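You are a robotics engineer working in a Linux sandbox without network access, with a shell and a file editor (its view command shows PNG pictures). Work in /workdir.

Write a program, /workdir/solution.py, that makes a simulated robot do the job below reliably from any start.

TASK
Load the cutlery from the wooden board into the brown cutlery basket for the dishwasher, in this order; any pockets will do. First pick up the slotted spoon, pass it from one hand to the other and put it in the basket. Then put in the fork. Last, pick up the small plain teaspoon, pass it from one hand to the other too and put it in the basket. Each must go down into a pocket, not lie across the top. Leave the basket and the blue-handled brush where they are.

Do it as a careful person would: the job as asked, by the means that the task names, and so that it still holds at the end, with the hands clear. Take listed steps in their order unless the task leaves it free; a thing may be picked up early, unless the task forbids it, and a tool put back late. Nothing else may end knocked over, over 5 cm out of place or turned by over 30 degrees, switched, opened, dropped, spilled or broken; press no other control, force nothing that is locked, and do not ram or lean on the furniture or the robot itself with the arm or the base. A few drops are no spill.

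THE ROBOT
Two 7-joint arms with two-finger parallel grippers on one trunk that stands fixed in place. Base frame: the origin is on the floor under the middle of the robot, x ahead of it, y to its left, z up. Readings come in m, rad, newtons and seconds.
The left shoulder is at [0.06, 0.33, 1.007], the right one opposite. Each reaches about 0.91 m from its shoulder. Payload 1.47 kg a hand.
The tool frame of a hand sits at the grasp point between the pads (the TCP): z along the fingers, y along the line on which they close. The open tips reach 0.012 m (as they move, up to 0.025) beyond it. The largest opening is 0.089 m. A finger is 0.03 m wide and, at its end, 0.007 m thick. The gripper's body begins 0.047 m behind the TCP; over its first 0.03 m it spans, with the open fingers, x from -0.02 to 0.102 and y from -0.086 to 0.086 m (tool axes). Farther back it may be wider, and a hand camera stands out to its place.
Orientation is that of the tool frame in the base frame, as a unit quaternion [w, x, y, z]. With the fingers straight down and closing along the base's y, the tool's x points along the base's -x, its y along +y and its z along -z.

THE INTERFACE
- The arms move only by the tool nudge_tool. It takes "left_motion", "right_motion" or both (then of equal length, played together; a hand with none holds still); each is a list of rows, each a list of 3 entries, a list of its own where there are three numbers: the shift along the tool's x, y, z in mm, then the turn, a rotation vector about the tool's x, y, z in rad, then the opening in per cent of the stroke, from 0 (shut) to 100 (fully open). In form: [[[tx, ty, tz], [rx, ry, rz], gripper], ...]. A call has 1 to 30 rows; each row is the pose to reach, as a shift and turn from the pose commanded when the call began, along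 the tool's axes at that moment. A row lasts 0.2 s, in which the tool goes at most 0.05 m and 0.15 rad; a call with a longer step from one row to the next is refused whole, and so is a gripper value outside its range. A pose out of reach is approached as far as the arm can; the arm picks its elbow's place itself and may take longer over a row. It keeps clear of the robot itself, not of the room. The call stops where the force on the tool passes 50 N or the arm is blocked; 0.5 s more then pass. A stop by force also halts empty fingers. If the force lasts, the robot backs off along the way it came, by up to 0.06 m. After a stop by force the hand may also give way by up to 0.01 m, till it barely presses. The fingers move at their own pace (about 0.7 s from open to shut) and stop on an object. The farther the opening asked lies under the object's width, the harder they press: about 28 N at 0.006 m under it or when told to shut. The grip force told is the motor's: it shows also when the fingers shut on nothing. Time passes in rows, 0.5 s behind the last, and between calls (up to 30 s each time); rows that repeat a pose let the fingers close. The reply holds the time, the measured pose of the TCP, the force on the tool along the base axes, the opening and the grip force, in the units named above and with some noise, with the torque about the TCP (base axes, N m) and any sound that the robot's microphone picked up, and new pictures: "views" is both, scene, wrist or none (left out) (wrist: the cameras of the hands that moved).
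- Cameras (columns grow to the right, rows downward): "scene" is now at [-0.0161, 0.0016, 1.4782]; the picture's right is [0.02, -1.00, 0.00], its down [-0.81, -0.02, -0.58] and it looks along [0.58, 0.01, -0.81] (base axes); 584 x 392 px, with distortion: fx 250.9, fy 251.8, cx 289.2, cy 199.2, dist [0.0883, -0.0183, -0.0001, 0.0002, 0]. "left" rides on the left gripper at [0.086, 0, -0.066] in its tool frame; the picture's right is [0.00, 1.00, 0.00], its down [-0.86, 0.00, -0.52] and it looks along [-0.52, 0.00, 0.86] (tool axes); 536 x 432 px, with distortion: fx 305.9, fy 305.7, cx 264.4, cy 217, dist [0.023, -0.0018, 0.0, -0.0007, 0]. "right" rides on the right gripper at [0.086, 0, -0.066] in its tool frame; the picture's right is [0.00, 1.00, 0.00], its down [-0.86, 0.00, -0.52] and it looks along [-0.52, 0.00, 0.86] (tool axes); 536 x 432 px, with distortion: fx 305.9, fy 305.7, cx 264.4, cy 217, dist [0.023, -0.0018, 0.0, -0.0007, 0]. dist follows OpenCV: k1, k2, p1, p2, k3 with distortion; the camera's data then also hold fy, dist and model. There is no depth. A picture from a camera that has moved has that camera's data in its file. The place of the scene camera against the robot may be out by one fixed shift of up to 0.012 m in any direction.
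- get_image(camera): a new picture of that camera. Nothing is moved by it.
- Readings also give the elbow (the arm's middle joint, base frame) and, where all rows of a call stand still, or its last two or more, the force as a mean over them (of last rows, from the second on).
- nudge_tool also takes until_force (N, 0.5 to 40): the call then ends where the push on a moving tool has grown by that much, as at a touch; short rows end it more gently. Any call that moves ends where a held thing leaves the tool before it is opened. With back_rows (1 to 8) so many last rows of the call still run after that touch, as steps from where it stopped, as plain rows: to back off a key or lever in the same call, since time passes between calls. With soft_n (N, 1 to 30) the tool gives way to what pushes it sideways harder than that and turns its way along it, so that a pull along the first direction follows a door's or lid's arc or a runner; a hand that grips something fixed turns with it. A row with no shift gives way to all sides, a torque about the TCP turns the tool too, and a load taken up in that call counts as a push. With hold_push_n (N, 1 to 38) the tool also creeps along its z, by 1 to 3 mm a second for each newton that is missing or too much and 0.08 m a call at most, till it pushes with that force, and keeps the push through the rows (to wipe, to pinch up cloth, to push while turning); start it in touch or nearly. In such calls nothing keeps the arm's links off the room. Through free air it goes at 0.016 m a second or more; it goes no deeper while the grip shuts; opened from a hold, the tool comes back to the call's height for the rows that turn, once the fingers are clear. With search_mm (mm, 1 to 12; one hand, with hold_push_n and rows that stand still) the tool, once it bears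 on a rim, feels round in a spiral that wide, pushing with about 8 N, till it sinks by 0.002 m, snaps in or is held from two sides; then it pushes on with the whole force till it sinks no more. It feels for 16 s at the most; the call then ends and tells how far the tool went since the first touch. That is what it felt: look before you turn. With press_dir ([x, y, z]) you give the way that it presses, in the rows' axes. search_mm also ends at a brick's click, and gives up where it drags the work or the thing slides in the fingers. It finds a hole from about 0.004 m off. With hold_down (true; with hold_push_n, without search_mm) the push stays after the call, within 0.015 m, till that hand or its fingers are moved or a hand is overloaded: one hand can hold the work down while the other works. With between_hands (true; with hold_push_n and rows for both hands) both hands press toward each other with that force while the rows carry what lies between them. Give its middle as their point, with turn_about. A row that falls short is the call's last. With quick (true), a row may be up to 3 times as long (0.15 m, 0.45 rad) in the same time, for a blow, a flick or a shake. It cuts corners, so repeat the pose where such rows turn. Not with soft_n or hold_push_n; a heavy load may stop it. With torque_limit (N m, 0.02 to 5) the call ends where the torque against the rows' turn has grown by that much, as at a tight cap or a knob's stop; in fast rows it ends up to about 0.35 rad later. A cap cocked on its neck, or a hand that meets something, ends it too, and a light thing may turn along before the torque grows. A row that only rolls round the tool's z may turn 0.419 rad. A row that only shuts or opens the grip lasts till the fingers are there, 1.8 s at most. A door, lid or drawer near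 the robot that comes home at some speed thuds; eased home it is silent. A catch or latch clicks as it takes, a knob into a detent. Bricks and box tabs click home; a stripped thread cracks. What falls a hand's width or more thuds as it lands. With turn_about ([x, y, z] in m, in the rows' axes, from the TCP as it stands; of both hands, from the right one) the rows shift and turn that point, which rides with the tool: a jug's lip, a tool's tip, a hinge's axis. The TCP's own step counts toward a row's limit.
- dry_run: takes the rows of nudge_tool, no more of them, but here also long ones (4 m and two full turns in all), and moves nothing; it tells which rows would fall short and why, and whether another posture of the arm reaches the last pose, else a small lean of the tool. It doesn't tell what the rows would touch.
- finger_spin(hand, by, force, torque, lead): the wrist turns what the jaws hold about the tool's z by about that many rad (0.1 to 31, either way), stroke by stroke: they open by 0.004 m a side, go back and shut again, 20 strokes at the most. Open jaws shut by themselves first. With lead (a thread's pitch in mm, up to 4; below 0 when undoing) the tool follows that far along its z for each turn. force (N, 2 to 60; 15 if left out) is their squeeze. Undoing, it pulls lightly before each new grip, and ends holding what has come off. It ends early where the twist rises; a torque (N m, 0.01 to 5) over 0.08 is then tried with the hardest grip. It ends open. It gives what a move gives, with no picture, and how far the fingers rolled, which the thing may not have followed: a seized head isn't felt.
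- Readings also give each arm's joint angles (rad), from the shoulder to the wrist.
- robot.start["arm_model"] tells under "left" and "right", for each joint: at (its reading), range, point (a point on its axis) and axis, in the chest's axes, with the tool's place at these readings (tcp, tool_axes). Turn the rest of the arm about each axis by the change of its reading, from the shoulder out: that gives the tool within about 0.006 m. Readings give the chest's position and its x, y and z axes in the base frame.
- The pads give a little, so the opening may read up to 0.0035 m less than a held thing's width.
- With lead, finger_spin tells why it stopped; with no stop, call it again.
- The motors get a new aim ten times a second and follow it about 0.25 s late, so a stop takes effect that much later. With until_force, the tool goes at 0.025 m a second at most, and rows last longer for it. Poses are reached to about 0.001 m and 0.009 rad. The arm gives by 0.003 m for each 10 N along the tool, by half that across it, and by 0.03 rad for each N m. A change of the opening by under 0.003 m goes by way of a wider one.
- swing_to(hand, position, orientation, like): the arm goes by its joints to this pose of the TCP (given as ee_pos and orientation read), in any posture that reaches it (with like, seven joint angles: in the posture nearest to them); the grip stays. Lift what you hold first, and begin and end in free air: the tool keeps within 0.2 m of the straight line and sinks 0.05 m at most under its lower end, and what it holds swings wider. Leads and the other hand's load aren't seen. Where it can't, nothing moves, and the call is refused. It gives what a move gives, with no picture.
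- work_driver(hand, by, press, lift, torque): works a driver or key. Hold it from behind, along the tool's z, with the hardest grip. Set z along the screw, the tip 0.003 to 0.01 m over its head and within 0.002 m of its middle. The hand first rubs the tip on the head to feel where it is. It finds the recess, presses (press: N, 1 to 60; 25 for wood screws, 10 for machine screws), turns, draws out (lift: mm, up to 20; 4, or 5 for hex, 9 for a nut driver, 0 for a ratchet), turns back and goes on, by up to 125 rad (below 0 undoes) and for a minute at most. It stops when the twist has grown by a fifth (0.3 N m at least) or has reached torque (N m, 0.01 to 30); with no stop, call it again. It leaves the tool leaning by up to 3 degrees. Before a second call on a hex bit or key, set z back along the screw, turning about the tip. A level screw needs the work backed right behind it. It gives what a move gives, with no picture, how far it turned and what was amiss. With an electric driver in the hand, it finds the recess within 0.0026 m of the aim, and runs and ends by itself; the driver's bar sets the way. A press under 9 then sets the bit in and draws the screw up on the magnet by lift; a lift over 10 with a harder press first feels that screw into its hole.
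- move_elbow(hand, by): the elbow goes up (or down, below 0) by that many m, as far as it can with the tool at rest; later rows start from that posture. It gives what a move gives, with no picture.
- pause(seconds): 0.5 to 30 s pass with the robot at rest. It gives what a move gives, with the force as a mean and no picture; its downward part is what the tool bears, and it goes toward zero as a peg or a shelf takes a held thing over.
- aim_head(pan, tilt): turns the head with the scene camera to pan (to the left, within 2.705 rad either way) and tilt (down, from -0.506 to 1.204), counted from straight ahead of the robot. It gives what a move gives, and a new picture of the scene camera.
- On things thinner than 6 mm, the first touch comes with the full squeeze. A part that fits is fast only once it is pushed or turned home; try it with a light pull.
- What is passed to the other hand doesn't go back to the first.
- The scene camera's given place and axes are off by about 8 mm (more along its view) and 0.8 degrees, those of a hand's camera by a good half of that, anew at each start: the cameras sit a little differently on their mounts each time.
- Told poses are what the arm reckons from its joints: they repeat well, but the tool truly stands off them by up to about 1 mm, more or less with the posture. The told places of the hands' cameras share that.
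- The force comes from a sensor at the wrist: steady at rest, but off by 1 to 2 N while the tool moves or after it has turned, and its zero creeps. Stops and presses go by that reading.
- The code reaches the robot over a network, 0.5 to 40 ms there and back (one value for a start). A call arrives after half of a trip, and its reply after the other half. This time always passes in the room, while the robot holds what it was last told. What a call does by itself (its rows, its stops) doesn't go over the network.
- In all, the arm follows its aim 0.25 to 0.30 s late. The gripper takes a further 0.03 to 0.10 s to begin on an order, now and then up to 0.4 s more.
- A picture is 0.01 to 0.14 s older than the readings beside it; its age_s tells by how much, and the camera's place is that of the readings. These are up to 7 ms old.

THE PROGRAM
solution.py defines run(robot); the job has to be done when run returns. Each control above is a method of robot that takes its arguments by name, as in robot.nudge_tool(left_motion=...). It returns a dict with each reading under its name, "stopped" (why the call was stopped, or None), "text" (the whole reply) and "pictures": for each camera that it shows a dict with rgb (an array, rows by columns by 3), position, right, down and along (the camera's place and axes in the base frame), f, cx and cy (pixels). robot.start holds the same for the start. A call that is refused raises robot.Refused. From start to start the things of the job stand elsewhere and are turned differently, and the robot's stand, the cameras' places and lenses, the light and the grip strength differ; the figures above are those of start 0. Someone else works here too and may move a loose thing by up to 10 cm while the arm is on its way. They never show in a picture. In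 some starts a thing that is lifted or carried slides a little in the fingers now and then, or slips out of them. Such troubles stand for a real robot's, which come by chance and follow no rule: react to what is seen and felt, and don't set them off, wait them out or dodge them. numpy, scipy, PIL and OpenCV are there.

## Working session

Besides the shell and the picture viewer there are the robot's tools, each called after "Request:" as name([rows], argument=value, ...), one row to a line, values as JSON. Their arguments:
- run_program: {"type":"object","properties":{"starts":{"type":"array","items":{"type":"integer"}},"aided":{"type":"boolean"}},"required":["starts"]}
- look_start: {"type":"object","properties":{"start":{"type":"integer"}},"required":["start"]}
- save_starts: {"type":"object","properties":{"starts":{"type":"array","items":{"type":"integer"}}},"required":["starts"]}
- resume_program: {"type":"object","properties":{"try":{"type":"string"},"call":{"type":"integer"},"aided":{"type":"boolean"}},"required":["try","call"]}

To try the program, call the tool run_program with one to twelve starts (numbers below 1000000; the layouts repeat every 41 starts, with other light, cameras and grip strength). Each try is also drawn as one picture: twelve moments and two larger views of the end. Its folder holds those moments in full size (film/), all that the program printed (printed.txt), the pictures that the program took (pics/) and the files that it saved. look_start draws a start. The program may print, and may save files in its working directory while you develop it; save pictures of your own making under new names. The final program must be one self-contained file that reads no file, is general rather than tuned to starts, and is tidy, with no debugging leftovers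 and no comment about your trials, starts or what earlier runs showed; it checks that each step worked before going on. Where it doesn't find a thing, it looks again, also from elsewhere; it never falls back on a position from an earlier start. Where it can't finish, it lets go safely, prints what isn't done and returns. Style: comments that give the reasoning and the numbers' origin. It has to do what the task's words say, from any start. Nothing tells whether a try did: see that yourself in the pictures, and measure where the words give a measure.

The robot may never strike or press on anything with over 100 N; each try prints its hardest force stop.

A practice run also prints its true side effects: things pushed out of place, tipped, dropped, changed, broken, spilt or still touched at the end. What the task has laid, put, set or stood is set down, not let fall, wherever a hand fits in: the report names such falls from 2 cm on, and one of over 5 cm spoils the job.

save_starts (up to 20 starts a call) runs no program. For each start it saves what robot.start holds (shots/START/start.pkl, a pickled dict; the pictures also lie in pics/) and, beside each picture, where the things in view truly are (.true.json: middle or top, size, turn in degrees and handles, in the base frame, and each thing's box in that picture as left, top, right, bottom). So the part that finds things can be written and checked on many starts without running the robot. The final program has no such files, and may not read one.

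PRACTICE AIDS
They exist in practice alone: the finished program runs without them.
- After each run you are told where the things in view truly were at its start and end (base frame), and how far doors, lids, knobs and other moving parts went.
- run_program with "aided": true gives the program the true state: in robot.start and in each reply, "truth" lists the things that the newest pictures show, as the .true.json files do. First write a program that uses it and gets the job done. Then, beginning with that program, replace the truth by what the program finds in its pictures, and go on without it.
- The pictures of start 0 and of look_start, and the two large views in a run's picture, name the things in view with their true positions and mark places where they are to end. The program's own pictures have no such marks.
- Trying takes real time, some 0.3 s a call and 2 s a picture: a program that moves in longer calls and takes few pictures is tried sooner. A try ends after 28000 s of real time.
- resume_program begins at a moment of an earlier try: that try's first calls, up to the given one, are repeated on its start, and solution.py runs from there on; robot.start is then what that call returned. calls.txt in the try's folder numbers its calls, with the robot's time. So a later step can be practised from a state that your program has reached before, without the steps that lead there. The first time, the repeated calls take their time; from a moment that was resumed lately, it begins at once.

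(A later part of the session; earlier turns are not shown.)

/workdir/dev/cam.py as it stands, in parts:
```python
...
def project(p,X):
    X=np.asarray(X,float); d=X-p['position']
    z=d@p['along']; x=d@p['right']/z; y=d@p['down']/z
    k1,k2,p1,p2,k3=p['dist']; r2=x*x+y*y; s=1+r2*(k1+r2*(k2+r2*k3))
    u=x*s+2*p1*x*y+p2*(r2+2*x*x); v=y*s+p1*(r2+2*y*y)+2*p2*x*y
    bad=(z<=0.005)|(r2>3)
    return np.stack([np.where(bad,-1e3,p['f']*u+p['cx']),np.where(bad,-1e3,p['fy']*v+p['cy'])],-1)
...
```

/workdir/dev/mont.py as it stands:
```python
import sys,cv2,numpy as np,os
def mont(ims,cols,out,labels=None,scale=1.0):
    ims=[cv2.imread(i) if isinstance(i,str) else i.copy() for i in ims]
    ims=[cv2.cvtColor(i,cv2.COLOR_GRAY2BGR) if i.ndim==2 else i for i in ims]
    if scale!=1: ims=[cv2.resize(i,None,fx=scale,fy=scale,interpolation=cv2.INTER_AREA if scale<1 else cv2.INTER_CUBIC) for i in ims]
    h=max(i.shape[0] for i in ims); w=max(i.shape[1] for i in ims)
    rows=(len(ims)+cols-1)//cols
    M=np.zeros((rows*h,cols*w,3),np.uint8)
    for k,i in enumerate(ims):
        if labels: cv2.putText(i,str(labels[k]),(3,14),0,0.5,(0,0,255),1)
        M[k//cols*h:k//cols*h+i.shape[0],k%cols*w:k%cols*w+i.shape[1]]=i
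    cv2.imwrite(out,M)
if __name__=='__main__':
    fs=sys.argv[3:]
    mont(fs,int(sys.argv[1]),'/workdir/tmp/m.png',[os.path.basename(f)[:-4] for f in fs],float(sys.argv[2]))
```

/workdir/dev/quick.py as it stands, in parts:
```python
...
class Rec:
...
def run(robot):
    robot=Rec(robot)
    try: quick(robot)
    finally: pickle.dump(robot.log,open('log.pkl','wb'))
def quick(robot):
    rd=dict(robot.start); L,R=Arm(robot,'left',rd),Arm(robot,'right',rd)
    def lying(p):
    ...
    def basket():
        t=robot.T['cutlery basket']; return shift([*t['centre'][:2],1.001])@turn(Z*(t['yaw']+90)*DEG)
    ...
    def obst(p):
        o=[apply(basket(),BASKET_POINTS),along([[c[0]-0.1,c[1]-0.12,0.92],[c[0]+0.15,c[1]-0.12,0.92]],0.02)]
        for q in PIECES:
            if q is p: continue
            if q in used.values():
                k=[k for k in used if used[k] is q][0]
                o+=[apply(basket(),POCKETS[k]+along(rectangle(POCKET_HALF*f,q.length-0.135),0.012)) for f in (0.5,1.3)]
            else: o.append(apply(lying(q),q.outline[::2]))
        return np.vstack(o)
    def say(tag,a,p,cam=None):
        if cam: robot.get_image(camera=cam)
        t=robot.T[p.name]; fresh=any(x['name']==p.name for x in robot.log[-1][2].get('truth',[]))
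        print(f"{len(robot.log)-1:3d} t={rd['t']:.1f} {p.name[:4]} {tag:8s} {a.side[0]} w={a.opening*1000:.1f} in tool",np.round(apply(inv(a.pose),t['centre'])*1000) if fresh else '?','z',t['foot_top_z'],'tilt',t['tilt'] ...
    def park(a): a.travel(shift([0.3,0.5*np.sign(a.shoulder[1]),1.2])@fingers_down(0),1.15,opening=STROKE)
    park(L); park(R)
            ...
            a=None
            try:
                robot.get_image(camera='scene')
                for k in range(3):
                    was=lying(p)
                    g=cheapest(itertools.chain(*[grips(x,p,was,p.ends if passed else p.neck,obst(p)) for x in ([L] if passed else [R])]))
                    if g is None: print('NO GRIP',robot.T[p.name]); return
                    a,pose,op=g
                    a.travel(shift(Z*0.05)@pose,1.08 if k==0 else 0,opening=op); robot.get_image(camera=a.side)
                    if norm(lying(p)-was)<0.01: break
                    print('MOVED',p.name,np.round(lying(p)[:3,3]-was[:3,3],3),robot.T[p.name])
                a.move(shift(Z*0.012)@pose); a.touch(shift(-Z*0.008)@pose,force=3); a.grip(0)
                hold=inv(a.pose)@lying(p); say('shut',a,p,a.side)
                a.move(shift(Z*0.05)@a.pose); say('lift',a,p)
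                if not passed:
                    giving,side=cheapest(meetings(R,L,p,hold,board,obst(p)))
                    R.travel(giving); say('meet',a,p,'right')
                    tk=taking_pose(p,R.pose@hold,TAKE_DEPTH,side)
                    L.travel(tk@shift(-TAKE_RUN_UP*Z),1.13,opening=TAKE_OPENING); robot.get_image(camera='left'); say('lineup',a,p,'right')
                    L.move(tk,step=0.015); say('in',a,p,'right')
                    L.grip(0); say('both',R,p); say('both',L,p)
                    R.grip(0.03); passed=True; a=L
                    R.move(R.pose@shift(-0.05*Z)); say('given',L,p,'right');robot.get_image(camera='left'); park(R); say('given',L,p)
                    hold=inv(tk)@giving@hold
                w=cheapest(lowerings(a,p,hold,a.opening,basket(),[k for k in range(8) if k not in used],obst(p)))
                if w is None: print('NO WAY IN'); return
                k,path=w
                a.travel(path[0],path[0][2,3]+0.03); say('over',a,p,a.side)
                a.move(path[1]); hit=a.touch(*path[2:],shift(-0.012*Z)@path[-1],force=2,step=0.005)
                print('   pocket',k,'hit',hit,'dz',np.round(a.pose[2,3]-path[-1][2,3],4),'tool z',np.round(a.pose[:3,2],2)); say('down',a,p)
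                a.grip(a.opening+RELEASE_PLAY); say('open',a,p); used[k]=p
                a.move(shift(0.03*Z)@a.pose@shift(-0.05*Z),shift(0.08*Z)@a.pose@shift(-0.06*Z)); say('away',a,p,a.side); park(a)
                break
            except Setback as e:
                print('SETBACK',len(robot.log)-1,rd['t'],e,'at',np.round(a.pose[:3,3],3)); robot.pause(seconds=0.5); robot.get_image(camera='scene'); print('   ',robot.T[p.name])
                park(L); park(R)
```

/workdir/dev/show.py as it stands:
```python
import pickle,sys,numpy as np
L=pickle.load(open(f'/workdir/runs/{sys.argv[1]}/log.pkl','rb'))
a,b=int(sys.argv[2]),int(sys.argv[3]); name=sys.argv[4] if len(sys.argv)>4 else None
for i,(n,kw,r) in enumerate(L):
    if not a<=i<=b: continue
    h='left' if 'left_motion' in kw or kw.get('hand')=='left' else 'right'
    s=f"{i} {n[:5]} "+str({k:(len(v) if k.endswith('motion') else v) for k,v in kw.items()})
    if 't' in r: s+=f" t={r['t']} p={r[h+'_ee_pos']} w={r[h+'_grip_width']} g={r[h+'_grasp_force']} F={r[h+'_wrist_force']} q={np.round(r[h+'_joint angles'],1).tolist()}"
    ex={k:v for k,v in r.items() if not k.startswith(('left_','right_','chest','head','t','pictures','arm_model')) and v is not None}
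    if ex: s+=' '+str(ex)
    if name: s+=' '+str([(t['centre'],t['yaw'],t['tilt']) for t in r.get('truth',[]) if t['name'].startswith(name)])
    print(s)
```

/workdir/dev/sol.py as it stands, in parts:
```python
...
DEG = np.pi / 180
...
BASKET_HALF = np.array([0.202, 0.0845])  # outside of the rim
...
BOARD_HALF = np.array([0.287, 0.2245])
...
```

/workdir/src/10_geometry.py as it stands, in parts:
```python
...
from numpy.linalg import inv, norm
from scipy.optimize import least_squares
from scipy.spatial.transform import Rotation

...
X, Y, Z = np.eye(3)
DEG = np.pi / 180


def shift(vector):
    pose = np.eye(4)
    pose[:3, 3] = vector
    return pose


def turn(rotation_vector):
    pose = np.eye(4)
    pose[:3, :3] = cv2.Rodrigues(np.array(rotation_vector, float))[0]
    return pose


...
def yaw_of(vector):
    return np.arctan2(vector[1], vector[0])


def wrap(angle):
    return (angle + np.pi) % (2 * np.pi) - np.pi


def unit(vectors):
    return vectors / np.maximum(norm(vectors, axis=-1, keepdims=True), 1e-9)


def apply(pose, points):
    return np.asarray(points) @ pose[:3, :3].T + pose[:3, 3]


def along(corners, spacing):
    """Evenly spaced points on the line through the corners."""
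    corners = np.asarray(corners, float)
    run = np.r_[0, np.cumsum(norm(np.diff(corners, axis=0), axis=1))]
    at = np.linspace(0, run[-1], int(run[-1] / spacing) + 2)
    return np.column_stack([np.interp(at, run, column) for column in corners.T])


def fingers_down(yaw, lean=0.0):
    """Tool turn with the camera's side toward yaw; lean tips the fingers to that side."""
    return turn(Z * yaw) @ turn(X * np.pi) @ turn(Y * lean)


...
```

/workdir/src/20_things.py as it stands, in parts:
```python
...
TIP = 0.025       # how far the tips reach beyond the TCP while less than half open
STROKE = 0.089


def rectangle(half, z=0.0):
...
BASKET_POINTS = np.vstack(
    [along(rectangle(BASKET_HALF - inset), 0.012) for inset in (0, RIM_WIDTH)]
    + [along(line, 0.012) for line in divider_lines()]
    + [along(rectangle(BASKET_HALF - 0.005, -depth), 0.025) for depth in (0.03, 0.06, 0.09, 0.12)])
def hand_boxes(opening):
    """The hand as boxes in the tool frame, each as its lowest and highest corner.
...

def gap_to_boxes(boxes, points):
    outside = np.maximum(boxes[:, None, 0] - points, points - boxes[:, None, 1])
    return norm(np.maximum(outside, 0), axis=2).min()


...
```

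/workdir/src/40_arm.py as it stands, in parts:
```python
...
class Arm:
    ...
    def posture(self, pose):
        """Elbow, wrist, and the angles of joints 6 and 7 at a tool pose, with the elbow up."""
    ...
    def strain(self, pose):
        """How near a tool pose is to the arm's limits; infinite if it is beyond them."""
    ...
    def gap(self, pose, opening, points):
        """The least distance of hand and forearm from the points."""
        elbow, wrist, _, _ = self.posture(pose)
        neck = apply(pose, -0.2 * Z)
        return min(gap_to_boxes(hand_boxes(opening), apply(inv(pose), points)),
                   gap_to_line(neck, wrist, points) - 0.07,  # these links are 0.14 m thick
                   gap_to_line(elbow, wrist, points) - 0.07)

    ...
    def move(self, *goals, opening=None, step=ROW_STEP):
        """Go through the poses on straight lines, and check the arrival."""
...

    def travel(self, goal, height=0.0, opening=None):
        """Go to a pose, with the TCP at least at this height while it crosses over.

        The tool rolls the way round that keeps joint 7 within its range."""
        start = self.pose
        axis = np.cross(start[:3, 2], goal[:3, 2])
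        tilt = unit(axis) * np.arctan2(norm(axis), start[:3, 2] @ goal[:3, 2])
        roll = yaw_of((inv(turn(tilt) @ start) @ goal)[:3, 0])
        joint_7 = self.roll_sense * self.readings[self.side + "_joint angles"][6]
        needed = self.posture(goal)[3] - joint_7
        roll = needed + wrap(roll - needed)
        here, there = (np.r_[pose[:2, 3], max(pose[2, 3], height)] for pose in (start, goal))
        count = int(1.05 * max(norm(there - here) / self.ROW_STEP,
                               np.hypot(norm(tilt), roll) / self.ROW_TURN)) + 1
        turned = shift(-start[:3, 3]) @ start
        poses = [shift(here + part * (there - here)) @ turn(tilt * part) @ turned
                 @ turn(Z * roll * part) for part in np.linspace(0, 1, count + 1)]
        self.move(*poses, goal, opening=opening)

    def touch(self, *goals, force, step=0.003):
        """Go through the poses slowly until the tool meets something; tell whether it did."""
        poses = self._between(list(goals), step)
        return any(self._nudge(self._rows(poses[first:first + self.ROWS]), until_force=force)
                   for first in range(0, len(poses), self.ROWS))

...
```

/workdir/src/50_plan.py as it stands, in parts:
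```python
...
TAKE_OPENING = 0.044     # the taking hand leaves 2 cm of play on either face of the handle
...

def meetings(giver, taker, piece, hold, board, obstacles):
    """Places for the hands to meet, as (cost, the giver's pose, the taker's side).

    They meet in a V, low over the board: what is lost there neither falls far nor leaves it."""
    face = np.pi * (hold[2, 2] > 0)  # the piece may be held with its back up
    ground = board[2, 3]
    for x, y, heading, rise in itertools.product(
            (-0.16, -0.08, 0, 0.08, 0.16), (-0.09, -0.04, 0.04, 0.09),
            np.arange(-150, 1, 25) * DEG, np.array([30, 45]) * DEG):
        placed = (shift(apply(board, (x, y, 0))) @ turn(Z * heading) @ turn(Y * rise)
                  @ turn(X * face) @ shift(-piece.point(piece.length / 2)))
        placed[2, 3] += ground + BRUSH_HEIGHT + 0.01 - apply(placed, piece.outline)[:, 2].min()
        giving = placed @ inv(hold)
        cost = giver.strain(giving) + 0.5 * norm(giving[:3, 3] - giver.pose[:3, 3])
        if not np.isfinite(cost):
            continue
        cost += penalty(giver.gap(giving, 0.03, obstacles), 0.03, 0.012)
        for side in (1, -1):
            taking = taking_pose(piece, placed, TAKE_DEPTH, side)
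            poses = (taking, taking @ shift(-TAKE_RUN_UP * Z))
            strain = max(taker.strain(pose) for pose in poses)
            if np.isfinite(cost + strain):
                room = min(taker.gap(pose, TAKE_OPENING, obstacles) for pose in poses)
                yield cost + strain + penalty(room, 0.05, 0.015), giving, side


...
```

View /workdir/runs/006_start11/film.png

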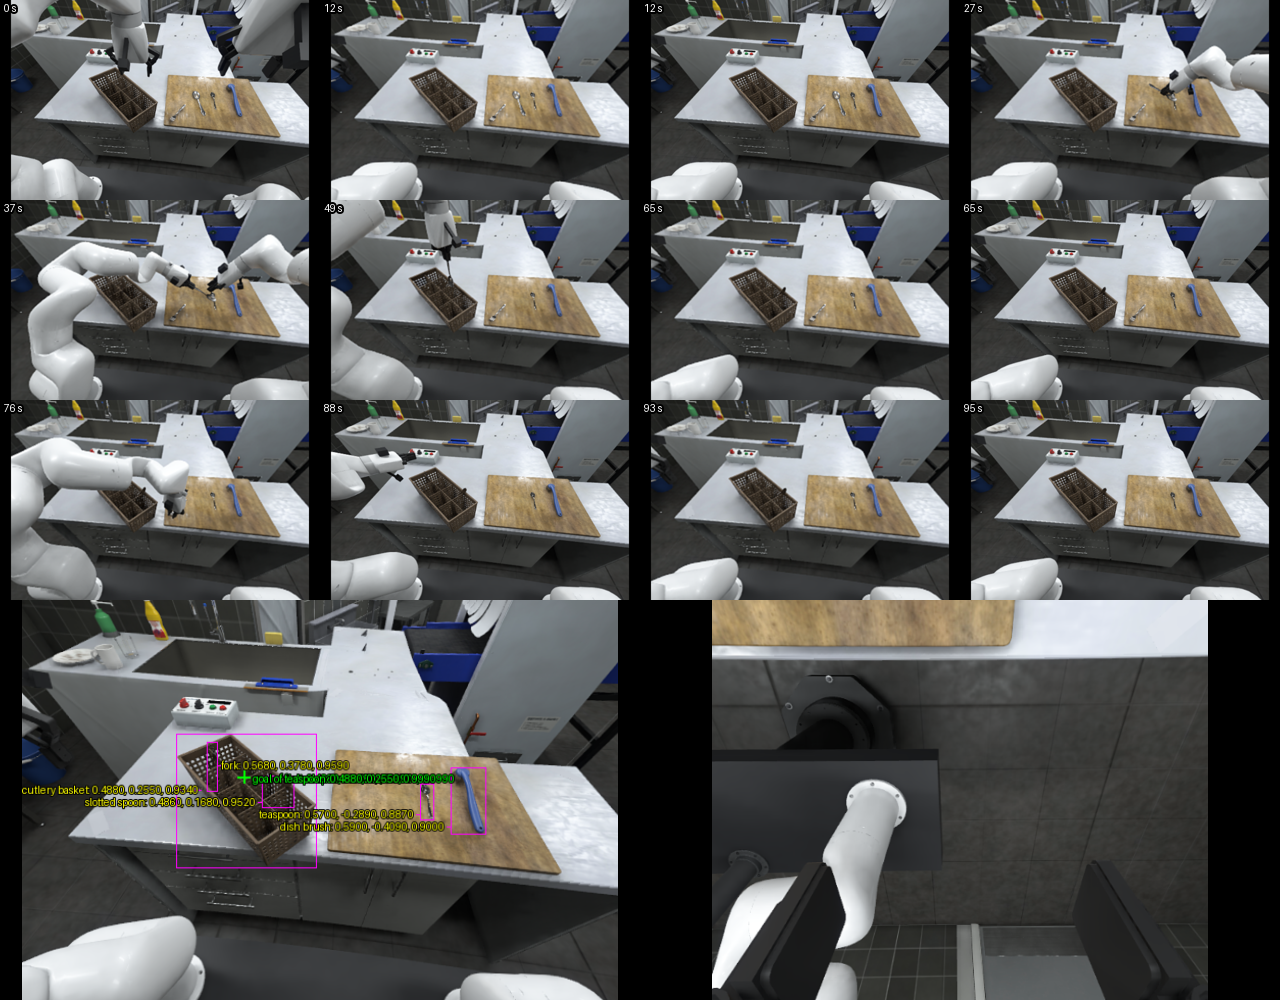

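```bash
cd /workdir/src && python3 - <<'EOF'
s=open('40_arm.py').read()
a=s.index('    def travel('); b=s.index('    def touch(')
s=s[:a]+'''    def _sweep(self, goal):
        """Poses on the straight way to the goal, rolling the way round that joint 7 allows."""
        start = self.pose
        axis = np.cross(start[:3, 2], goal[:3, 2])
        tilt = unit(axis) * np.arctan2(norm(axis), start[:3, 2] @ goal[:3, 2])
        roll = yaw_of((inv(turn(tilt) @ start) @ goal)[:3, 0])
        joint_7 = self.roll_sense * self.readings[self.side + "_joint angles"][6]
        needed = self.posture(goal)[3] - joint_7
        roll = needed + wrap(roll - needed)
        here, way = start[:3, 3], goal[:3, 3] - start[:3, 3]
        count = int(1.1 * max(norm(way) / self.ROW_STEP,
                              np.hypot(norm(tilt), roll) / self.ROW_TURN)) + 1
        return [shift(here + part * way) @ turn(tilt * part) @ shift(-here) @ start
                @ turn(Z * roll * part) for part in np.linspace(0, 1, count + 1)]

    def _clear_height(self, pose, ground, obstacles, load):
        """The TCP's height at which hand, forearm and load pass over all that is under them."""
        elbow, wrist, _, _ = self.posture(pose)
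        hand = apply(pose, np.vstack([hand_corners(self.opening), load]))
        links = along([apply(pose, -0.15 * Z), wrist, elbow], 0.04)
        height = pose[2, 3]
        for points, radius in ((hand, 0.0), (links, LINK_RADIUS)):
            near = cdist(points[:, :2], obstacles[:, :2]) < radius + 0.035
            under = np.where(near, obstacles[:, 2], ground).max(axis=1, initial=ground)
            height = max(height, pose[2, 3] + (under + radius + 0.02 - points[:, 2]).max())
        return height

    def _within_reach(self, pose):
        """The pose, drawn toward the shoulder at its own height if the arm is too short."""
        for _ in range(3):
            span = self.posture(pose)[1] - self.shoulder
            longest = 0.985 * (self.upper_arm + self.forearm)
            excess = norm(span[:2]) - np.sqrt(max(longest**2 - span[2]**2, 0))
            pose = shift(-max(excess, 0) * unit(span * [1, 1, 0])) @ pose
        return pose

    def travel(self, goal, ground, obstacles, load=NOTHING, opening=None):
        """Go to a pose in one arch that clears the obstacles; the load is in the tool frame."""
        poses = self._sweep(goal)
        for _ in range(2):  # drawing a pose in may bring it over something higher
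            heights = maximum_filter1d(
                [self._clear_height(pose, ground, obstacles, load) for pose in poses], 3)
            heights = np.minimum(np.maximum.accumulate(heights),
                                 np.maximum.accumulate(heights[::-1])[::-1])
            poses = [self._within_reach(shift((height - pose[2, 3]) * Z) @ pose)
                     for pose, height in zip(poses, heights)]
        self.move(*poses, goal, opening=opening)

'''+s[b:]
s=s.replace("- 0.07,  # these links are 0.14 m thick","- LINK_RADIUS,").replace("points) - 0.07)","points) - LINK_RADIUS)")
open('40_arm.py','w').write(s)
s=open('20_things.py').read()
s=s.replace("STROKE = 0.089\n","STROKE = 0.089\nLINK_RADIUS = 0.07  # of the wrist and the forearm\n")
s=s.replace("def gap_to_boxes",'''def hand_corners(opening):
    return np.array([corner for box in hand_boxes(opening) for corner in itertools.product(*box.T)])


def gap_to_boxes''')
open('20_things.py','w').write(s)
s=open('10_geometry.py').read()
s=s.replace("from scipy.optimize import least_squares\n","from scipy.ndimage import maximum_filter1d\nfrom scipy.optimize import least_squares\nfrom scipy.spatial.distance import cdist\n").replace("DEG = np.pi / 180\n","DEG = np.pi / 180\nNOTHING = np.zeros((0, 3))\n")
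open('10_geometry.py','w').write(s)
s=open('50_plan.py').read()
s=s.replace("def meetings(giver, taker, piece, hold, board, obstacles):","def meetings(giver, taker, piece, hold, board, basket, obstacles):")
s=s.replace("        cost = giver.strain(giving) + 0.5 * norm(giving[:3, 3] - giver.pose[:3, 3])\n","        cost = giver.strain(giving) + 2 * norm(giving[:2, 3] - basket[:2, 3])\n").replace("(-0.16, -0.08, 0, 0.08, 0.16), (-0.09, -0.04, 0.04, 0.09)","np.linspace(-0.21, 0.21, 7), (-0.08, -0.03, 0.03, 0.08)")
open('50_plan.py','w').write(s)
s=open('../dev/quick.py').read()
s=s.replace("fingers_down(0),1.15,opening=STROKE)","fingers_down(0),0.92,obst(None))").replace("1.08 if k==0 else 0,opening=op","0.88,obst(None),opening=op").replace("hold,board,obst(p)","hold,board,basket(),obst(p)")
s=s.replace("R.travel(giving)","R.travel(giving,0.88,obst(p),apply(hold,p.outline[::4]))").replace(",1.13,opening=TAKE_OPENING)",",0.88,obst(p),opening=TAKE_OPENING)").replace("a.travel(path[0],path[0][2,3]+0.03)","a.travel(path[0],0.88,obst(p),apply(hold,p.outline[::4]))")
s=s.replace("o=[apply(basket(),BASKET_POINTS),","o=[apply(basket(),BASKET_POINTS),")
s=s.replace("say('given',L,p,'right');robot.get_image(camera='left'); park(R); say('given',L,p)","say('given',L,p,'right');robot.get_image(camera='left'); say('given',L,p)")
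s=s.replace("say('away',a,p,a.side); park(a)","say('away',a,p,a.side); park(a); park(R)")
s=s.replace("    try: quick(robot)\n    finally: pickle.dump(robot.log,open('log.pkl','wb'))","    try: quick(robot)\n    except Exception:\n        import traceback; print(traceback.format_exc())\n    finally: pickle.dump(robot.log,open('log.pkl','wb')); open('out.txt','w').write(''.join(OUT))")
s="OUT=[]\ndef print(*a): OUT.append(' '.join(map(str,a))+'\\n')\n"+s
open('../dev/quick.py','w').write(s)
EOF
cd ../dev; cat ../src/10* ../src/20* ../src/40* ../src/50* quick.py > ../solution.py
```

```text
(no output)
```

Request:
run_program(starts=[0,1,2,3,5,6,7,8], aided=true)

```text
start 0: the program ran to its end; ended at 39 s after 26 calls; force stops 0; side effects: slotted spoon is still touched; picture: runs/007_start0/film.png
truly, at the start (base frame, m): slotted spoon middle [0.456, -0.289, 0.89], turned -34.0 degrees; cutlery basket middle [0.55, 0.15, 0.934], turned 146.0 degrees; fork middle [0.441, -0.189, 0.89], turned 0.0 degrees; teaspoon middle [0.57, -0.409, 0.887], turned 0.0 degrees
truly, at the end (base frame, m): slotted spoon middle [0.511, -0.189, 0.997], turned 0.0 degrees; cutlery basket middle [0.55, 0.15, 0.934], turned 146.0 degrees; fork middle [0.441, -0.189, 0.89], turned 0.0 degrees; large wooden board middle [0.59, -0.399, 0.874], turned -90.0 degrees; dish brush middle [0.59, -0.528, 0.9], turned 0.0 degrees
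truly, parts that move: right bench cupboard door turns from 0 (shut) to 108 (open) degrees: 0 at the start, 0 to 0 on the way, 0 at the end

start 1: the program ran to its end; ended at 164 s after 90 calls; force stops 0; side effects: none; picture: runs/007_start1/film.png
truly, at the start (base frame, m): slotted spoon middle [0.605, -0.286, 0.89], turned -178.0 degrees; cutlery basket middle [0.559, 0.111, 0.934], turned 101.0 degrees; fork middle [0.507, -0.093, 0.89], turned 23.0 degrees; teaspoon middle [0.62, -0.35, 0.887], turned 0.0 degrees
truly, at the end (base frame, m): slotted spoon middle [0.416, 0.119, 0.967], turned 106.0 degrees; cutlery basket middle [0.557, 0.151, 0.934], turned 108.0 degrees; fork middle [0.611, 0.131, 0.941], turned -17.0 degrees; teaspoon middle [0.413, 0.049, 0.935], turned 62.0 degrees
truly, parts that move: right bench cupboard door turns from 0 (shut) to 108 (open) degrees: 0 at the start, 0 to 0 on the way, 0 at the end; left bench cupboard door turns from 0 (shut) to 108 (open) degrees: 0 at the start, 0 to 0 on the way, 0 at the end; top bench drawer unit drawer slides from 0 (shut) to 475 (open) mm: 0 at the start, 0 to 0 on the way, 0 at the end

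start 2: the program ran to its end; ended at 165 s after 91 calls; force stops 0; side effects: none; picture: runs/007_start2/film.png
truly, at the start (base frame, m): slotted spoon middle [0.634, -0.009, 0.89], turned 141.0 degrees; cutlery basket middle [0.565, 0.465, 0.934], turned 156.0 degrees; fork middle [0.526, 0.124, 0.889], turned 16.0 degrees; teaspoon middle [0.67, -0.119, 0.887], turned 0.0 degrees; large wooden board middle [0.69, -0.109, 0.874], turned -90.0 degrees
truly, at the end (base frame, m): slotted spoon middle [0.496, 0.339, 0.966], turned 145.0 degrees; cutlery basket middle [0.565, 0.465, 0.934], turned 157.0 degrees; fork middle [0.563, 0.517, 0.959], turned -23.0 degrees; teaspoon middle [0.562, 0.331, 0.935], turned -169.0 degrees
truly, parts that move: top bench drawer unit drawer slides from 0 (shut) to 475 (open) mm: 0 at the start, 0 to 0 on the way, 0 at the end; left bench cupboard door turns from 0 (shut) to 108 (open) degrees: 0 at the start, 0 to 0 on the way, 0 at the end; second bench drawer unit drawer slides from 0 (shut) to 475 (open) mm: 0 at the start, 0 to 0 on the way, 0 at the end

start 3: the program ran to its end; ended at 80 s after 40 calls; force stops 0; side effects: fork is still touched; picture: runs/007_start3/film.png
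truly, at the start (base frame, m): slotted spoon middle [0.587, -0.244, 0.89], turned 153.0 degrees; cutlery basket middle [0.585, 0.101, 0.934], turned 79.0 degrees; fork middle [0.641, -0.099, 0.89], turned -6.0 degrees; teaspoon middle [0.62, -0.359, 0.887], turned 0.0 degrees
truly, at the end (base frame, m): slotted spoon middle [0.452, 0.194, 0.965], turned -89.0 degrees; cutlery basket middle [0.585, 0.101, 0.934], turned 79.0 degrees; fork middle [0.64, -0.099, 0.938], turned -7.0 degrees; teaspoon middle [0.62, -0.359, 0.887], turned 0.0 degrees; large wooden board middle [0.64, -0.349, 0.874], turned -90.0 degrees; dish brush middle [0.64, -0.479, 0.9], turned 0.0 degrees
truly, parts that move: right bench cupboard door turns from 0 (shut) to 108 (open) degrees: 0 at the start, 0 to 0 on the way, 0 at the end; top bench drawer unit drawer slides from 0 (shut) to 475 (open) mm: 0 at the start, 0 to 0 on the way, 0 at the end; left bench cupboard door turns from 0 (shut) to 108 (open) degrees: 0 at the start, 0 to 0 on the way, 0 at the end

start 5: the program ran to its end; ended at 156 s after 79 calls; force stops 0; side effects: none; picture: runs/007_start5/film.png
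truly, at the start (base frame, m): slotted spoon middle [0.655, 0.046, 0.89], turned 176.0 degrees; cutlery basket middle [0.641, 0.602, 0.934], turned -67.0 degrees; fork middle [0.57, 0.202, 0.89], turned 127.0 degrees; teaspoon middle [0.62, -0.024, 0.887], turned 0.0 degrees; large wooden board middle [0.64, -0.014, 0.874], turned -90.0 degrees; dish brush middle [0.64, -0.144, 0.9], turned 0.0 degrees
truly, at the end (base frame, m): slotted spoon middle [0.514, 0.498, 0.95], turned 64.0 degrees; cutlery basket middle [0.641, 0.602, 0.934], turned -67.0 degrees; fork middle [0.499, 0.565, 0.959], turned -67.0 degrees; teaspoon middle [0.693, 0.581, 0.936], turned 27.0 degrees
truly, parts that move: top bench drawer unit drawer slides from 0 (shut) to 475 (open) mm: 0 at the start, 0 to 0 on the way, 0 at the end; second bench drawer unit drawer slides from 0 (shut) to 475 (open) mm: 0 at the start, 0 to 0 on the way, 0 at the end; left bench cupboard door turns from 0 (shut) to 108 (open) degrees: 0 at the start, 0 to 0 on the way, 0 at the end; red stop button slides from 0 (shut) to 4 (open) mm: -0 at the start, -0 to -0 on the way, -0 at the end; belt switch turns from 0 (shut) to 50 (open) degrees: 0 at the start, 0 to 0 on the way, 0 at the end; green wash button slides from 0 (shut) to 4 (open) mm: -0 at the start, -0 to -0 on the way, -0 at the end; main switch turns from 0 (shut) to 90 (open) degrees: 0 at the start, 0 to 0 on the way, 0 at the end

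start 6: the program ran to its end; ended at 139 s after 78 calls; force stops 0; side effects: none; picture: runs/007_start6/film.png
truly, at the start (base frame, m): slotted spoon middle [0.476, -0.262, 0.89], turned 111.0 degrees; cutlery basket middle [0.64, 0.321, 0.934], turned -80.0 degrees; fork middle [0.553, -0.083, 0.89], turned -149.0 degrees; teaspoon middle [0.62, -0.32, 0.887], turned 0.0 degrees
truly, at the end (base frame, m): slotted spoon middle [0.497, 0.283, 0.966], turned -80.0 degrees; cutlery basket middle [0.64, 0.321, 0.934], turned -80.0 degrees; fork middle [0.494, 0.319, 0.959], turned -80.0 degrees; teaspoon middle [0.685, 0.29, 0.936], turned 13.0 degrees
truly, parts that move: right bench cupboard door turns from 0 (shut) to 108 (open) degrees: 0 at the start, 0 to 0 on the way, 0 at the end; top bench drawer unit drawer slides from 0 (shut) to 475 (open) mm: 0 at the start, 0 to 0 on the way, 0 at the end; left bench cupboard door turns from 0 (shut) to 108 (open) degrees: 0 at the start, 0 to 0 on the way, 0 at the end; red stop button slides from 0 (shut) to 4 (open) mm: -0 at the start, -0 to -0 on the way, -0 at the end; green wash button slides from 0 (shut) to 4 (open) mm: -0 at the start, -0 to -0 on the way, -0 at the end; second bench drawer unit drawer slides from 0 (shut) to 475 (open) mm: 0 at the start, 0 to 0 on the way, 0 at the end; belt switch turns from 0 (shut) to 50 (open) degrees: 0 at the start, 0 to 0 on the way, 0 at the end

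start 7: the program ran to its end; ended at 172 s after 93 calls; force stops 0; side effects: none; picture: runs/007_start7/film.png
truly, at the start (base frame, m): slotted spoon middle [0.451, -0.023, 0.89], turned -170.0 degrees; cutlery basket middle [0.564, 0.339, 0.934], turned 142.0 degrees; fork middle [0.562, 0.051, 0.89], turned 178.0 degrees; teaspoon middle [0.57, -0.187, 0.887], turned 0.0 degrees
truly, at the end (base frame, m): slotted spoon middle [0.523, 0.307, 0.966], turned 118.0 degrees; cutlery basket middle [0.564, 0.339, 0.934], turned 142.0 degrees; fork middle [0.593, 0.493, 0.953], turned 144.0 degrees; teaspoon middle [0.501, 0.197, 0.944], turned 37.0 degrees
truly, parts that move: left bench cupboard door turns from 0 (shut) to 108 (open) degrees: 0 at the start, 0 to 0 on the way, 0 at the end; top bench drawer unit drawer slides from 0 (shut) to 475 (open) mm: 0 at the start, 0 to 0 on the way, 0 at the end; red stop button slides from 0 (shut) to 4 (open) mm: -0 at the start, -0 to -0 on the way, -0 at the end; green wash button slides from 0 (shut) to 4 (open) mm: -0 at the start, -0 to -0 on the way, -0 at the end; belt switch turns from 0 (shut) to 50 (open) degrees: 0 at the start, 0 to 0 on the way, 0 at the end; main switch turns from 0 (shut) to 90 (open) degrees: 0 at the start, 0 to 0 on the way, 0 at the end; second bench drawer unit drawer slides from 0 (shut) to 475 (open) mm: 0 at the start, 0 to 0 on the way, 0 at the end

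start 8: the program ran to its end; ended at 142 s after 77 calls; force stops 0; side effects: none; picture: runs/007_start8/film.png
truly, at the start (base frame, m): slotted spoon middle [0.495, 0.07, 0.89], turned -9.0 degrees; cutlery basket middle [0.572, 0.528, 0.934], turned 49.0 degrees; fork middle [0.605, 0.214, 0.89], turned 154.0 degrees; teaspoon middle [0.62, -0.041, 0.887], turned 0.0 degrees
truly, at the end (base frame, m): slotted spoon middle [0.419, 0.575, 0.966], turned 59.0 degrees; cutlery basket middle [0.572, 0.528, 0.934], turned 49.0 degrees; fork middle [0.594, 0.48, 0.959], turned 49.0 degrees; teaspoon middle [0.496, 0.519, 0.941], turned 49.0 degrees
truly, parts that move: left bench cupboard door turns from 0 (shut) to 108 (open) degrees: 0 at the start, 0 to 0 on the way, 0 at the end; top bench drawer unit drawer slides from 0 (shut) to 475 (open) mm: 0 at the start, 0 to 0 on the way, 0 at the end; second bench drawer unit drawer slides from 0 (shut) to 475 (open) mm: 0 at the start, 0 to 0 on the way, 0 at the end; red stop button slides from 0 (shut) to 4 (open) mm: -0 at the start, -0 to -0 on the way, -0 at the end
```

```bash
cd /workdir/runs; for s in 0 1 2 3 5 6 7 8; do echo "== $s"; python3 - <<EOF
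import re
last={}
for l in open('007_start$s/out.txt'):
    m=re.match(r'\s*(\d+) t=(\S+) (\S+) (\S+)\s+(\S) w=(\S+) in tool \[([^]]*)\] z \[([^,]*),',l)
    if not m:
        if l.strip() and 'pocket' not in l: print(l.rstrip()[:170])
        elif 'pocket' in l: print('  ',' '.join(l.split()[:6]),end=';')
        continue
    n,t,p,tag,h,w,v,z=m.groups(); v=[float(x) for x in v.split()]
    if tag in('open','away'): continue
    k=(p,h)
    if tag!='shut' and k in last and max(abs(a-b) for a,b in zip(v,last[k][0]))>1.5: print('  change',n,p,tag,h,w,last[k],v)
    if tag in('shut','given') and '$s'=='2': print(n,p,tag,w,v)
    last[k]=(v,w)
print()
EOF
done
```

```text
== 0
SETBACK 23 37.4 the left hand fell short of its goal at [ 0.437 -0.189  1.031]
    {'name': 'slotted spoon', 'centre': [0.511, -0.189, 0.995], 'size': [0.188, 0.048, 0.02], 'yaw': 0.0, 'tilt': 32, 'foot_top_z': [0.937, 1.054]}
Traceback (most recent call last):
  File "solution.py", line 541, in quick
    a.travel(path[0],0.88,obst(p),apply(hold,p.outline[::4])); say('over',a,p,a.side)
    ~~~~~~~~^^^^^^^^^^^^^^^^^^^^^^^^^^^^^^^^^^^^^^^^^^^^^^^^^
  File "solution.py", line 355, in travel
    self.move(*poses, goal, opening=opening)
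    ~~~~~~~~~^^^^^^^^^^^^^^^^^^^^^^^^^^^^^^^
  File "solution.py", line 307, in move
    raise Setback(f"the {self.side} hand fell short of its goal")
<run_path>.Setback: the left hand fell short of its goal
During handling of the above exception, another exception occurred:
Traceback (most recent call last):
  File "solution.py", line 484, in run
    try: quick(robot)
         ~~~~~^^^^^^^
  File "solution.py", line 549, in quick
    park(L); park(R)
    ~~~~^^^
  File "solution.py", line 509, in park
    def park(a): a.travel(shift([0.3,0.5*np.sign(a.shoulder[1]),1.2])@fingers_down(0),0.92,obst(None))
                 ~~~~~~~~^^^^^^^^^^^^^^^^^^^^^^^^^^^^^^^^^^^^^^^^^^^^^^^^^^^^^^^^^^^^^^^^^^^^^^^^^^^^^
  File "solution.py", line 355, in travel
    self.move(*poses, goal, opening=opening)
    ~~~~~~~~~^^^^^^^^^^^^^^^^^^^^^^^^^^^^^^^
  File "solution.py", line 307, in move
    raise Setback(f"the {self.side} hand fell short of its goal")
<run_path>.Setback: the left hand fell short of its goal

== 1
  change 24 slot over l 2.7 ([-0.0, 5.0, 83.0], '2.7') [-1.0, 3.0, 83.0]
   pocket 6 hit True dz 0.0019;SETBACK 40 79.2 it slipped out of the left hand at [0.605 0.008 1.131]
    {'name': 'fork', 'centre': [0.507, -0.016, 0.883], 'size': [0.171, 0.023, 0.02], 'yaw': 40.0, 'tilt': 90, 'foot_top_z': [0.866, 0.9]}
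  change 54 fork over l 2.7 ([40.0, 2.0, 47.0], '3.1') [26.0, 1.0, 61.0]
   pocket 2 hit True dz 0.0069;  change 56 fork down l 2.7 ([26.0, 1.0, 61.0], '2.7') [28.0, 1.0, 62.0]
  change 83 teas over l 3.7 ([-2.0, 3.0, 61.0], '3.7') [-2.0, 1.0, 61.0]
   pocket 7 hit True dz 0.0033;
== 2
9 slot shut 10.9 [-1.0, -0.0, 15.0]
  change 10 slot lift r 0.0 ([-1.0, -0.0, 15.0], '10.9') [-7.0, -0.0, 65.0]
SETBACK 11 24.5 it slipped out of the right hand at [ 0.632 -0.008  0.955]
    {'name': 'slotted spoon', 'centre': [0.638, -0.012, 0.89], 'size': [0.188, 0.048, 0.02], 'yaw': 141.0, 'tilt': 0, 'foot_top_z': [0.879, 0.901]}
22 slot shut 10.9 [-2.0, -0.0, 15.0]
35 slot given 2.9 [-0.0, 3.0, 83.0]
36 slot given 2.9 [-0.0, 3.0, 83.0]
   pocket 6 hit True dz 0.0022;52 fork shut 22.1 [-65.0, -0.0, 16.0]
   pocket 2 hit True dz 0.002;69 teas shut 6.7 [-2.0, -0.0, 18.0]
81 teas given 3.5 [-0.0, 1.0, 59.0]
82 teas given 3.5 [-0.0, 1.0, 59.0]
   pocket 7 hit True dz 0.002;
== 3
   pocket 6 hit True dz 0.0029;NO WAY IN

== 5
   pocket 0 hit True dz 0.0012;   pocket 1 hit True dz 0.0015;   pocket 4 hit True dz 0.0029;
== 6
  change 13 slot meet r 10.7 ([-2.0, -0.0, 16.0], '10.7') [0.0, -0.0, 16.0]
   pocket 0 hit True dz 0.0038;  change 40 fork lift l 22.0 ([-64.0, 1.0, 15.0], '22.0') [-64.0, -1.0, 15.0]
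   pocket 1 hit True dz 0.0019;  change 59 teas meet r 6.7 ([-2.0, 1.0, 18.0], '6.7') [-1.0, -1.0, 18.0]
   pocket 4 hit True dz 0.0043;
== 7
  change 11 slot lift r 10.4 ([-2.0, -0.0, 16.0], '10.8') [-5.0, 1.0, 17.0]
  change 14 slot meet r 10.4 ([-5.0, 1.0, 17.0], '10.4') [-5.0, -1.0, 17.0]
  change 26 slot over l 2.8 ([1.0, 3.0, 80.0], '2.8') [-3.0, 4.0, 86.0]
   pocket 4 hit True dz 0.0058;SETBACK 43 87.0 it slipped out of the left hand at [0.527 0.162 1.082]
    {'name': 'fork', 'centre': [0.574, 0.093, 0.888], 'size': [0.171, 0.023, 0.02], 'yaw': -144.0, 'tilt': 7, 'foot_top_z': [0.873, 0.903]}
  change 57 fork over l 22.0 ([-65.0, 2.0, 18.0], '22.0') [-66.0, 1.0, 20.0]
   pocket 0 hit True dz 0.0018;   pocket 7 hit True dz 0.0019;
== 8
   pocket 7 hit True dz 0.003;   pocket 3 hit True dz 0.0025;   pocket 5 hit True dz 0.0021;
```

```bash
cd /workdir/dev; sed -i "s/ex={k:v for k,v in r.items() if not k.startswith((/ex={k:v for k,v in r.items() if 'joints allow' not in k and not k.startswith(('stopped in',/" show.py; python3 - <<'EOF'
import pickle,numpy as np
for s in (0,1,2,3,5,6,7,8):
    L=pickle.load(open(f'/workdir/runs/007_start{s}/log.pkl','rb')); last=None
    for i,(n,kw,r) in enumerate(L):
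        if r.get('heard'): print(s,i,r['t'],r['heard'],end='; ')
        for t in r.get('truth',[]):
            if t['name']=='cutlery basket':
                c=t['centre']+[t['yaw']]
                if last and c!=last: print(s,'basket',i,c)
                last=c
EOF
echo; python3 show.py 007_start0 21 23;  python3 show.py 007_start1 38 41 fork; python3 show.py 007_start7 41 43 fork; cd ../runs; python3 - <<'EOF'
import pickle,sys
sys.path.insert(0,'../dev')
from mont import mont
ims=[];lab=[]
for s,lo,hi in ((1,41,60),(7,44,60)):
    L=pickle.load(open(f'/workdir/runs/007_start{s}/log.pkl','rb'))
    P=[(i,r['pictures']['left']) for i,(n,kw,r) in enumerate(L) if lo<=i<=hi and 'left' in r['pictures']]
    for i,p in P[:4]: ims.append(p['rgb'][:,:,::-1]); lab.append(f'{s}:{i}')
L=pickle.load(open(f'/workdir/runs/007_start8/log.pkl','rb'))
for i,(n,kw,r) in enumerate(L):
    for c,p in r['pictures'].items():
        if c!='scene' and i>9 and not 32<i<58: ims.append(p['rgb'][:,:,::-1]); lab.append(f'{c}:{i}')
mont(ims,6,'../tmp/m.png',lab,0.5)
EOF
```

```text
1 basket 52 [0.559, 0.113, 0.934, 102.0]
1 basket 53 [0.557, 0.151, 0.934, 108.0]
2 basket 42 [0.565, 0.465, 0.934, 157.0]

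21 get_i {'camera': 'right'}
22 get_i {'camera': 'left'}
23 nudge {'left_motion': 15} t=37.4 p=[0.4371, -0.1887, 1.0314] w=0.0028 g=24.8 F=[0.0, -0.2, -0.9] q=[0.7, 0.4, 0.7, 1.7, -1.4, 1.2, 0.4] {'left hand out of reach, approached as far as the arm can': 'row 1 (row 1: the arm would meet the other arm; short by 0.008 m and 0.0 rad)'}
38 get_i {'camera': 'left'} [([0.507, -0.093, 0.89], 23.0, 1)]
39 nudge {'left_motion': 2} t=75.8 p=[0.5663, -0.068, 0.9543] w=0.0221 g=27.9 F=[-0.3, -0.3, -0.4] q=[-1.9, -0.9, 2.1, 1.1, 0.7, 1.5, 0.7] [([0.507, -0.094, 0.939], 23.0, 1)]
40 nudge {'left_motion': 25} t=79.2 p=[0.6052, 0.0081, 1.1312] w=0.0 g=16.8 F=[0.3, 1.0, -0.5] q=[-2.1, -0.5, 2.1, 1.2, 0.9, 1.5, 0.0] {'stopped': 'stopped in row 12 (left hand): the held thing left the tool; the commanded pose is now the measured one'} [([0.507, -0.016, 0.883], 40.0, 90)]
41 pause {'seconds': 0.5} t=80.2 p=[0.2998, -0.4998, 1.2004] w=0.0303 g=0.1 F=[-0.2, -0.2, 0.1] q=[-0.3, -0.5, -0.2, 1.8, -0.1, 1.8, -0.5] [([0.507, -0.016, 0.883], 40.0, 90)]
41 get_i {'camera': 'left'} [([0.562, 0.051, 0.89], 178.0, 0)]
42 nudge {'left_motion': 2} t=83.6 p=[0.4972, 0.0532, 0.9539] w=0.022 g=27.8 F=[0.3, 0.3, -1.3] q=[0.3, 0.2, 0.3, 1.9, -0.0, 1.1, -2.6] [([0.561, 0.051, 0.938], 178.0, 0)]
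43 nudge {'left_motion': 29} t=87.0 p=[0.5267, 0.1615, 1.0822] w=0.0 g=17.2 F=[1.8, 3.4, 0.8] q=[0.2, -0.2, 0.1, 2.0, 0.2, 1.0, -2.3] {'stopped': 'stopped in row 11 (left hand): the held thing left the tool; the commanded pose is now the measured one'} [([0.574, 0.093, 0.888], -144.0, 7)]
```

View /workdir/tmp/m.png

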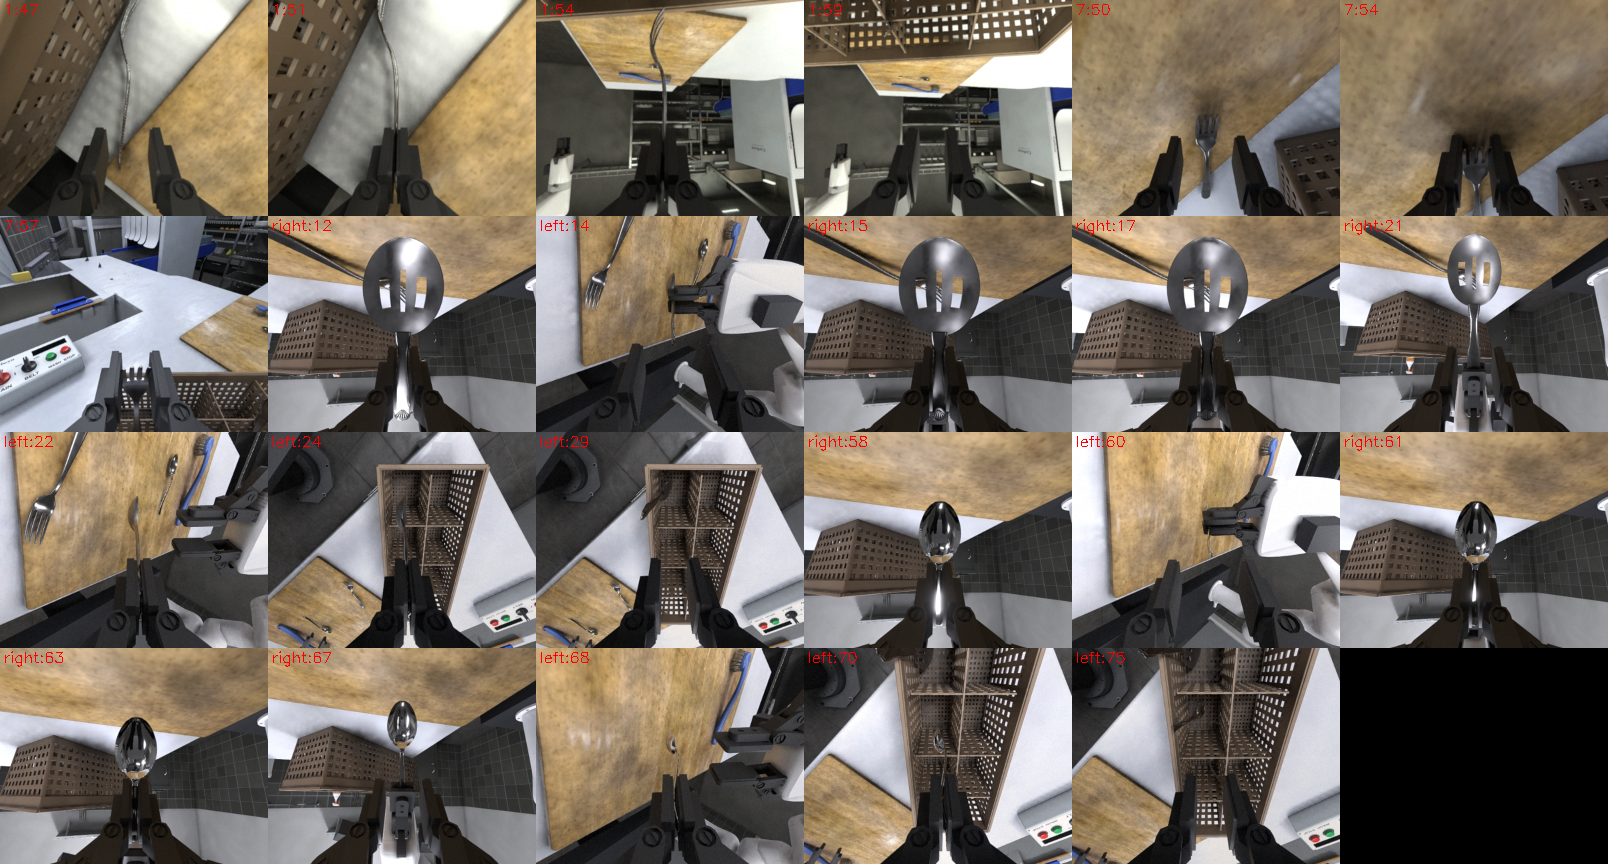

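```bash
cd /workdir/dev; cat ../src/10* ../src/20* ../src/40* > sol.py; cat > data.py <<'EOF'
import json,pickle,numpy as np
def start(i):
    T={}
    for c in ['scene','left','right']:
        for t in json.load(open(f'/workdir/shots/{i}/pics/000_{c}.true.json'))['things']: T[t['name']]=t
    c=T['teaspoon']['centre']; T.setdefault('large wooden board',{'centre':[c[0]+0.02,c[1]+0.01,0.874],'yaw':-90})
    return pickle.load(open(f'/workdir/shots/{i}/start.pkl','rb')),T
EOF
cat > t2.py <<'EOF'
from sol import *
from cam import project
from data import start
import pickle
def col(p,P):
    uv=np.round(project(p,P)).astype(int); h,w=p['rgb'].shape[:2]; ok=(uv[:,0]>=0)&(uv[:,0]<w)&(uv[:,1]>=0)&(uv[:,1]<h)
    if ok.sum()<10: return None
    return np.median(p['rgb'][uv[ok,1],uv[ok,0]],0)
g=np.random.default_rng(0).uniform(-1,1,(500,2))
for i in range(0,20,2):
    s,T=start(i)
    B=shift(T['large wooden board']['centre'])@turn(Z*np.pi/2); K=shift(T['cutlery basket']['centre'])@turn(Z*(T['cutlery basket']['yaw']+90)*DEG)
    for c in ('scene','left'):
        p=s['pictures'][c]
        w=col(p,apply(B,np.c_[g*BOARD_HALF,0*g[:,0]])); k=col(p,apply(K,np.c_[g*BASKET_HALF,0*g[:,0]+0.06])); n=col(p,apply(B,np.c_[g*[0.015,0.2]+[0.31,0],0*g[:,0]]))
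        f=lambda a: '-' if a is None else f'{a.astype(int)} {np.round(np.log(a[0]/a[1]*n[1]/n[0]),2)} {np.round(np.log(a[1]/a[2]*n[2]/n[1]),2)}'
        print(i,c,n.astype(int),'wood',f(w),'basket',f(k))
L=pickle.load(open('../runs/007_start8/log.pkl','rb'))
for n,kw,r in L:
    p=r['pictures'].get('left')
    if p:
        a=cv2.blur(p['rgb'],(5,5)).reshape(-1,3).astype(float)+1; c=np.log(a[:,0]/a[:,2]); m=(abs(c)<0.25)&(a.min(1)>90)&(a.max(1)<250)
        print(m.sum(),np.round(np.median(c[m]),3),end='; ')
EOF
python3 t2.py
```

```text
0 scene [224 218 210] wood [184 150 105] 0.18 0.31 basket [76 62 49] 0.18 0.2
0 left [163 164 167] wood [180 151 103] 0.18 0.4 basket [58 49 42] 0.17 0.17
2 scene [209 207 211] wood [174 145 104] 0.17 0.35 basket [63 52 42] 0.18 0.23
2 left [218 207 206] wood [175 138  95] 0.19 0.37 basket [47 36 29] 0.21 0.21
4 scene [211 221 239] wood [182 161 132] 0.17 0.28 basket [58 51 48] 0.16 0.15
4 left [236 237 251] wood [189 160 124] 0.17 0.31 basket [68 56 50] 0.2 0.16
6 scene [196 194 199] wood [159 133  97] 0.17 0.34 basket [51 42 34] 0.18 0.24
6 left [254 252 252] wood [219 173 118] 0.23 0.38 basket [60 52 47] 0.14 0.1
8 scene [229 238 253] wood [207 183 143] 0.16 0.31 basket [82 74 67] 0.14 0.16
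8 left [199 199 207] wood [164 140 107] 0.16 0.31 basket [49 40 34] 0.2 0.2
10 scene [235 222 218] wood [189 150 105] 0.17 0.34 basket [61 45 34] 0.25 0.26
10 left [248 244 243] wood [207 170 116] 0.18 0.38 basket [63 51 40] 0.2 0.24
12 scene [181 201 215] wood [148 139 107] 0.17 0.33 basket [50 48 43] 0.14 0.19
12 left [205 205 209] wood [164 137  98] 0.18 0.35 basket [51 42 36] 0.19 0.17
14 scene [216 212 214] wood [189 156 112] 0.17 0.34 basket [68 55 45] 0.18 0.22
14 left [223 212 208] wood [188 149 104] 0.18 0.34 basket [56 42 32] 0.24 0.25
16 scene [182 179 184] wood [162 135  99] 0.17 0.34 basket [53 42 34] 0.22 0.24
16 left [214 218 224] wood [172 149 108] 0.16 0.35 basket [52 44 37] 0.19 0.2
18 scene [199 203 207] wood [170 145 104] 0.18 0.35 basket [61 56 53] 0.11 0.07
18 left [201 196 195] wood [153 124  82] 0.18 0.41 basket [44 36 29] 0.18 0.21
53083 -0.035; 64431 -0.043; 43907 -0.035; 73625 -0.045; 74548 -0.044; 77478 -0.059; 69029 -0.062; 107561 -0.013; 102705 -0.014; 41774 -0.039; 25703 -0.028; 77439 -0.043; 80176 -0.043; 
```

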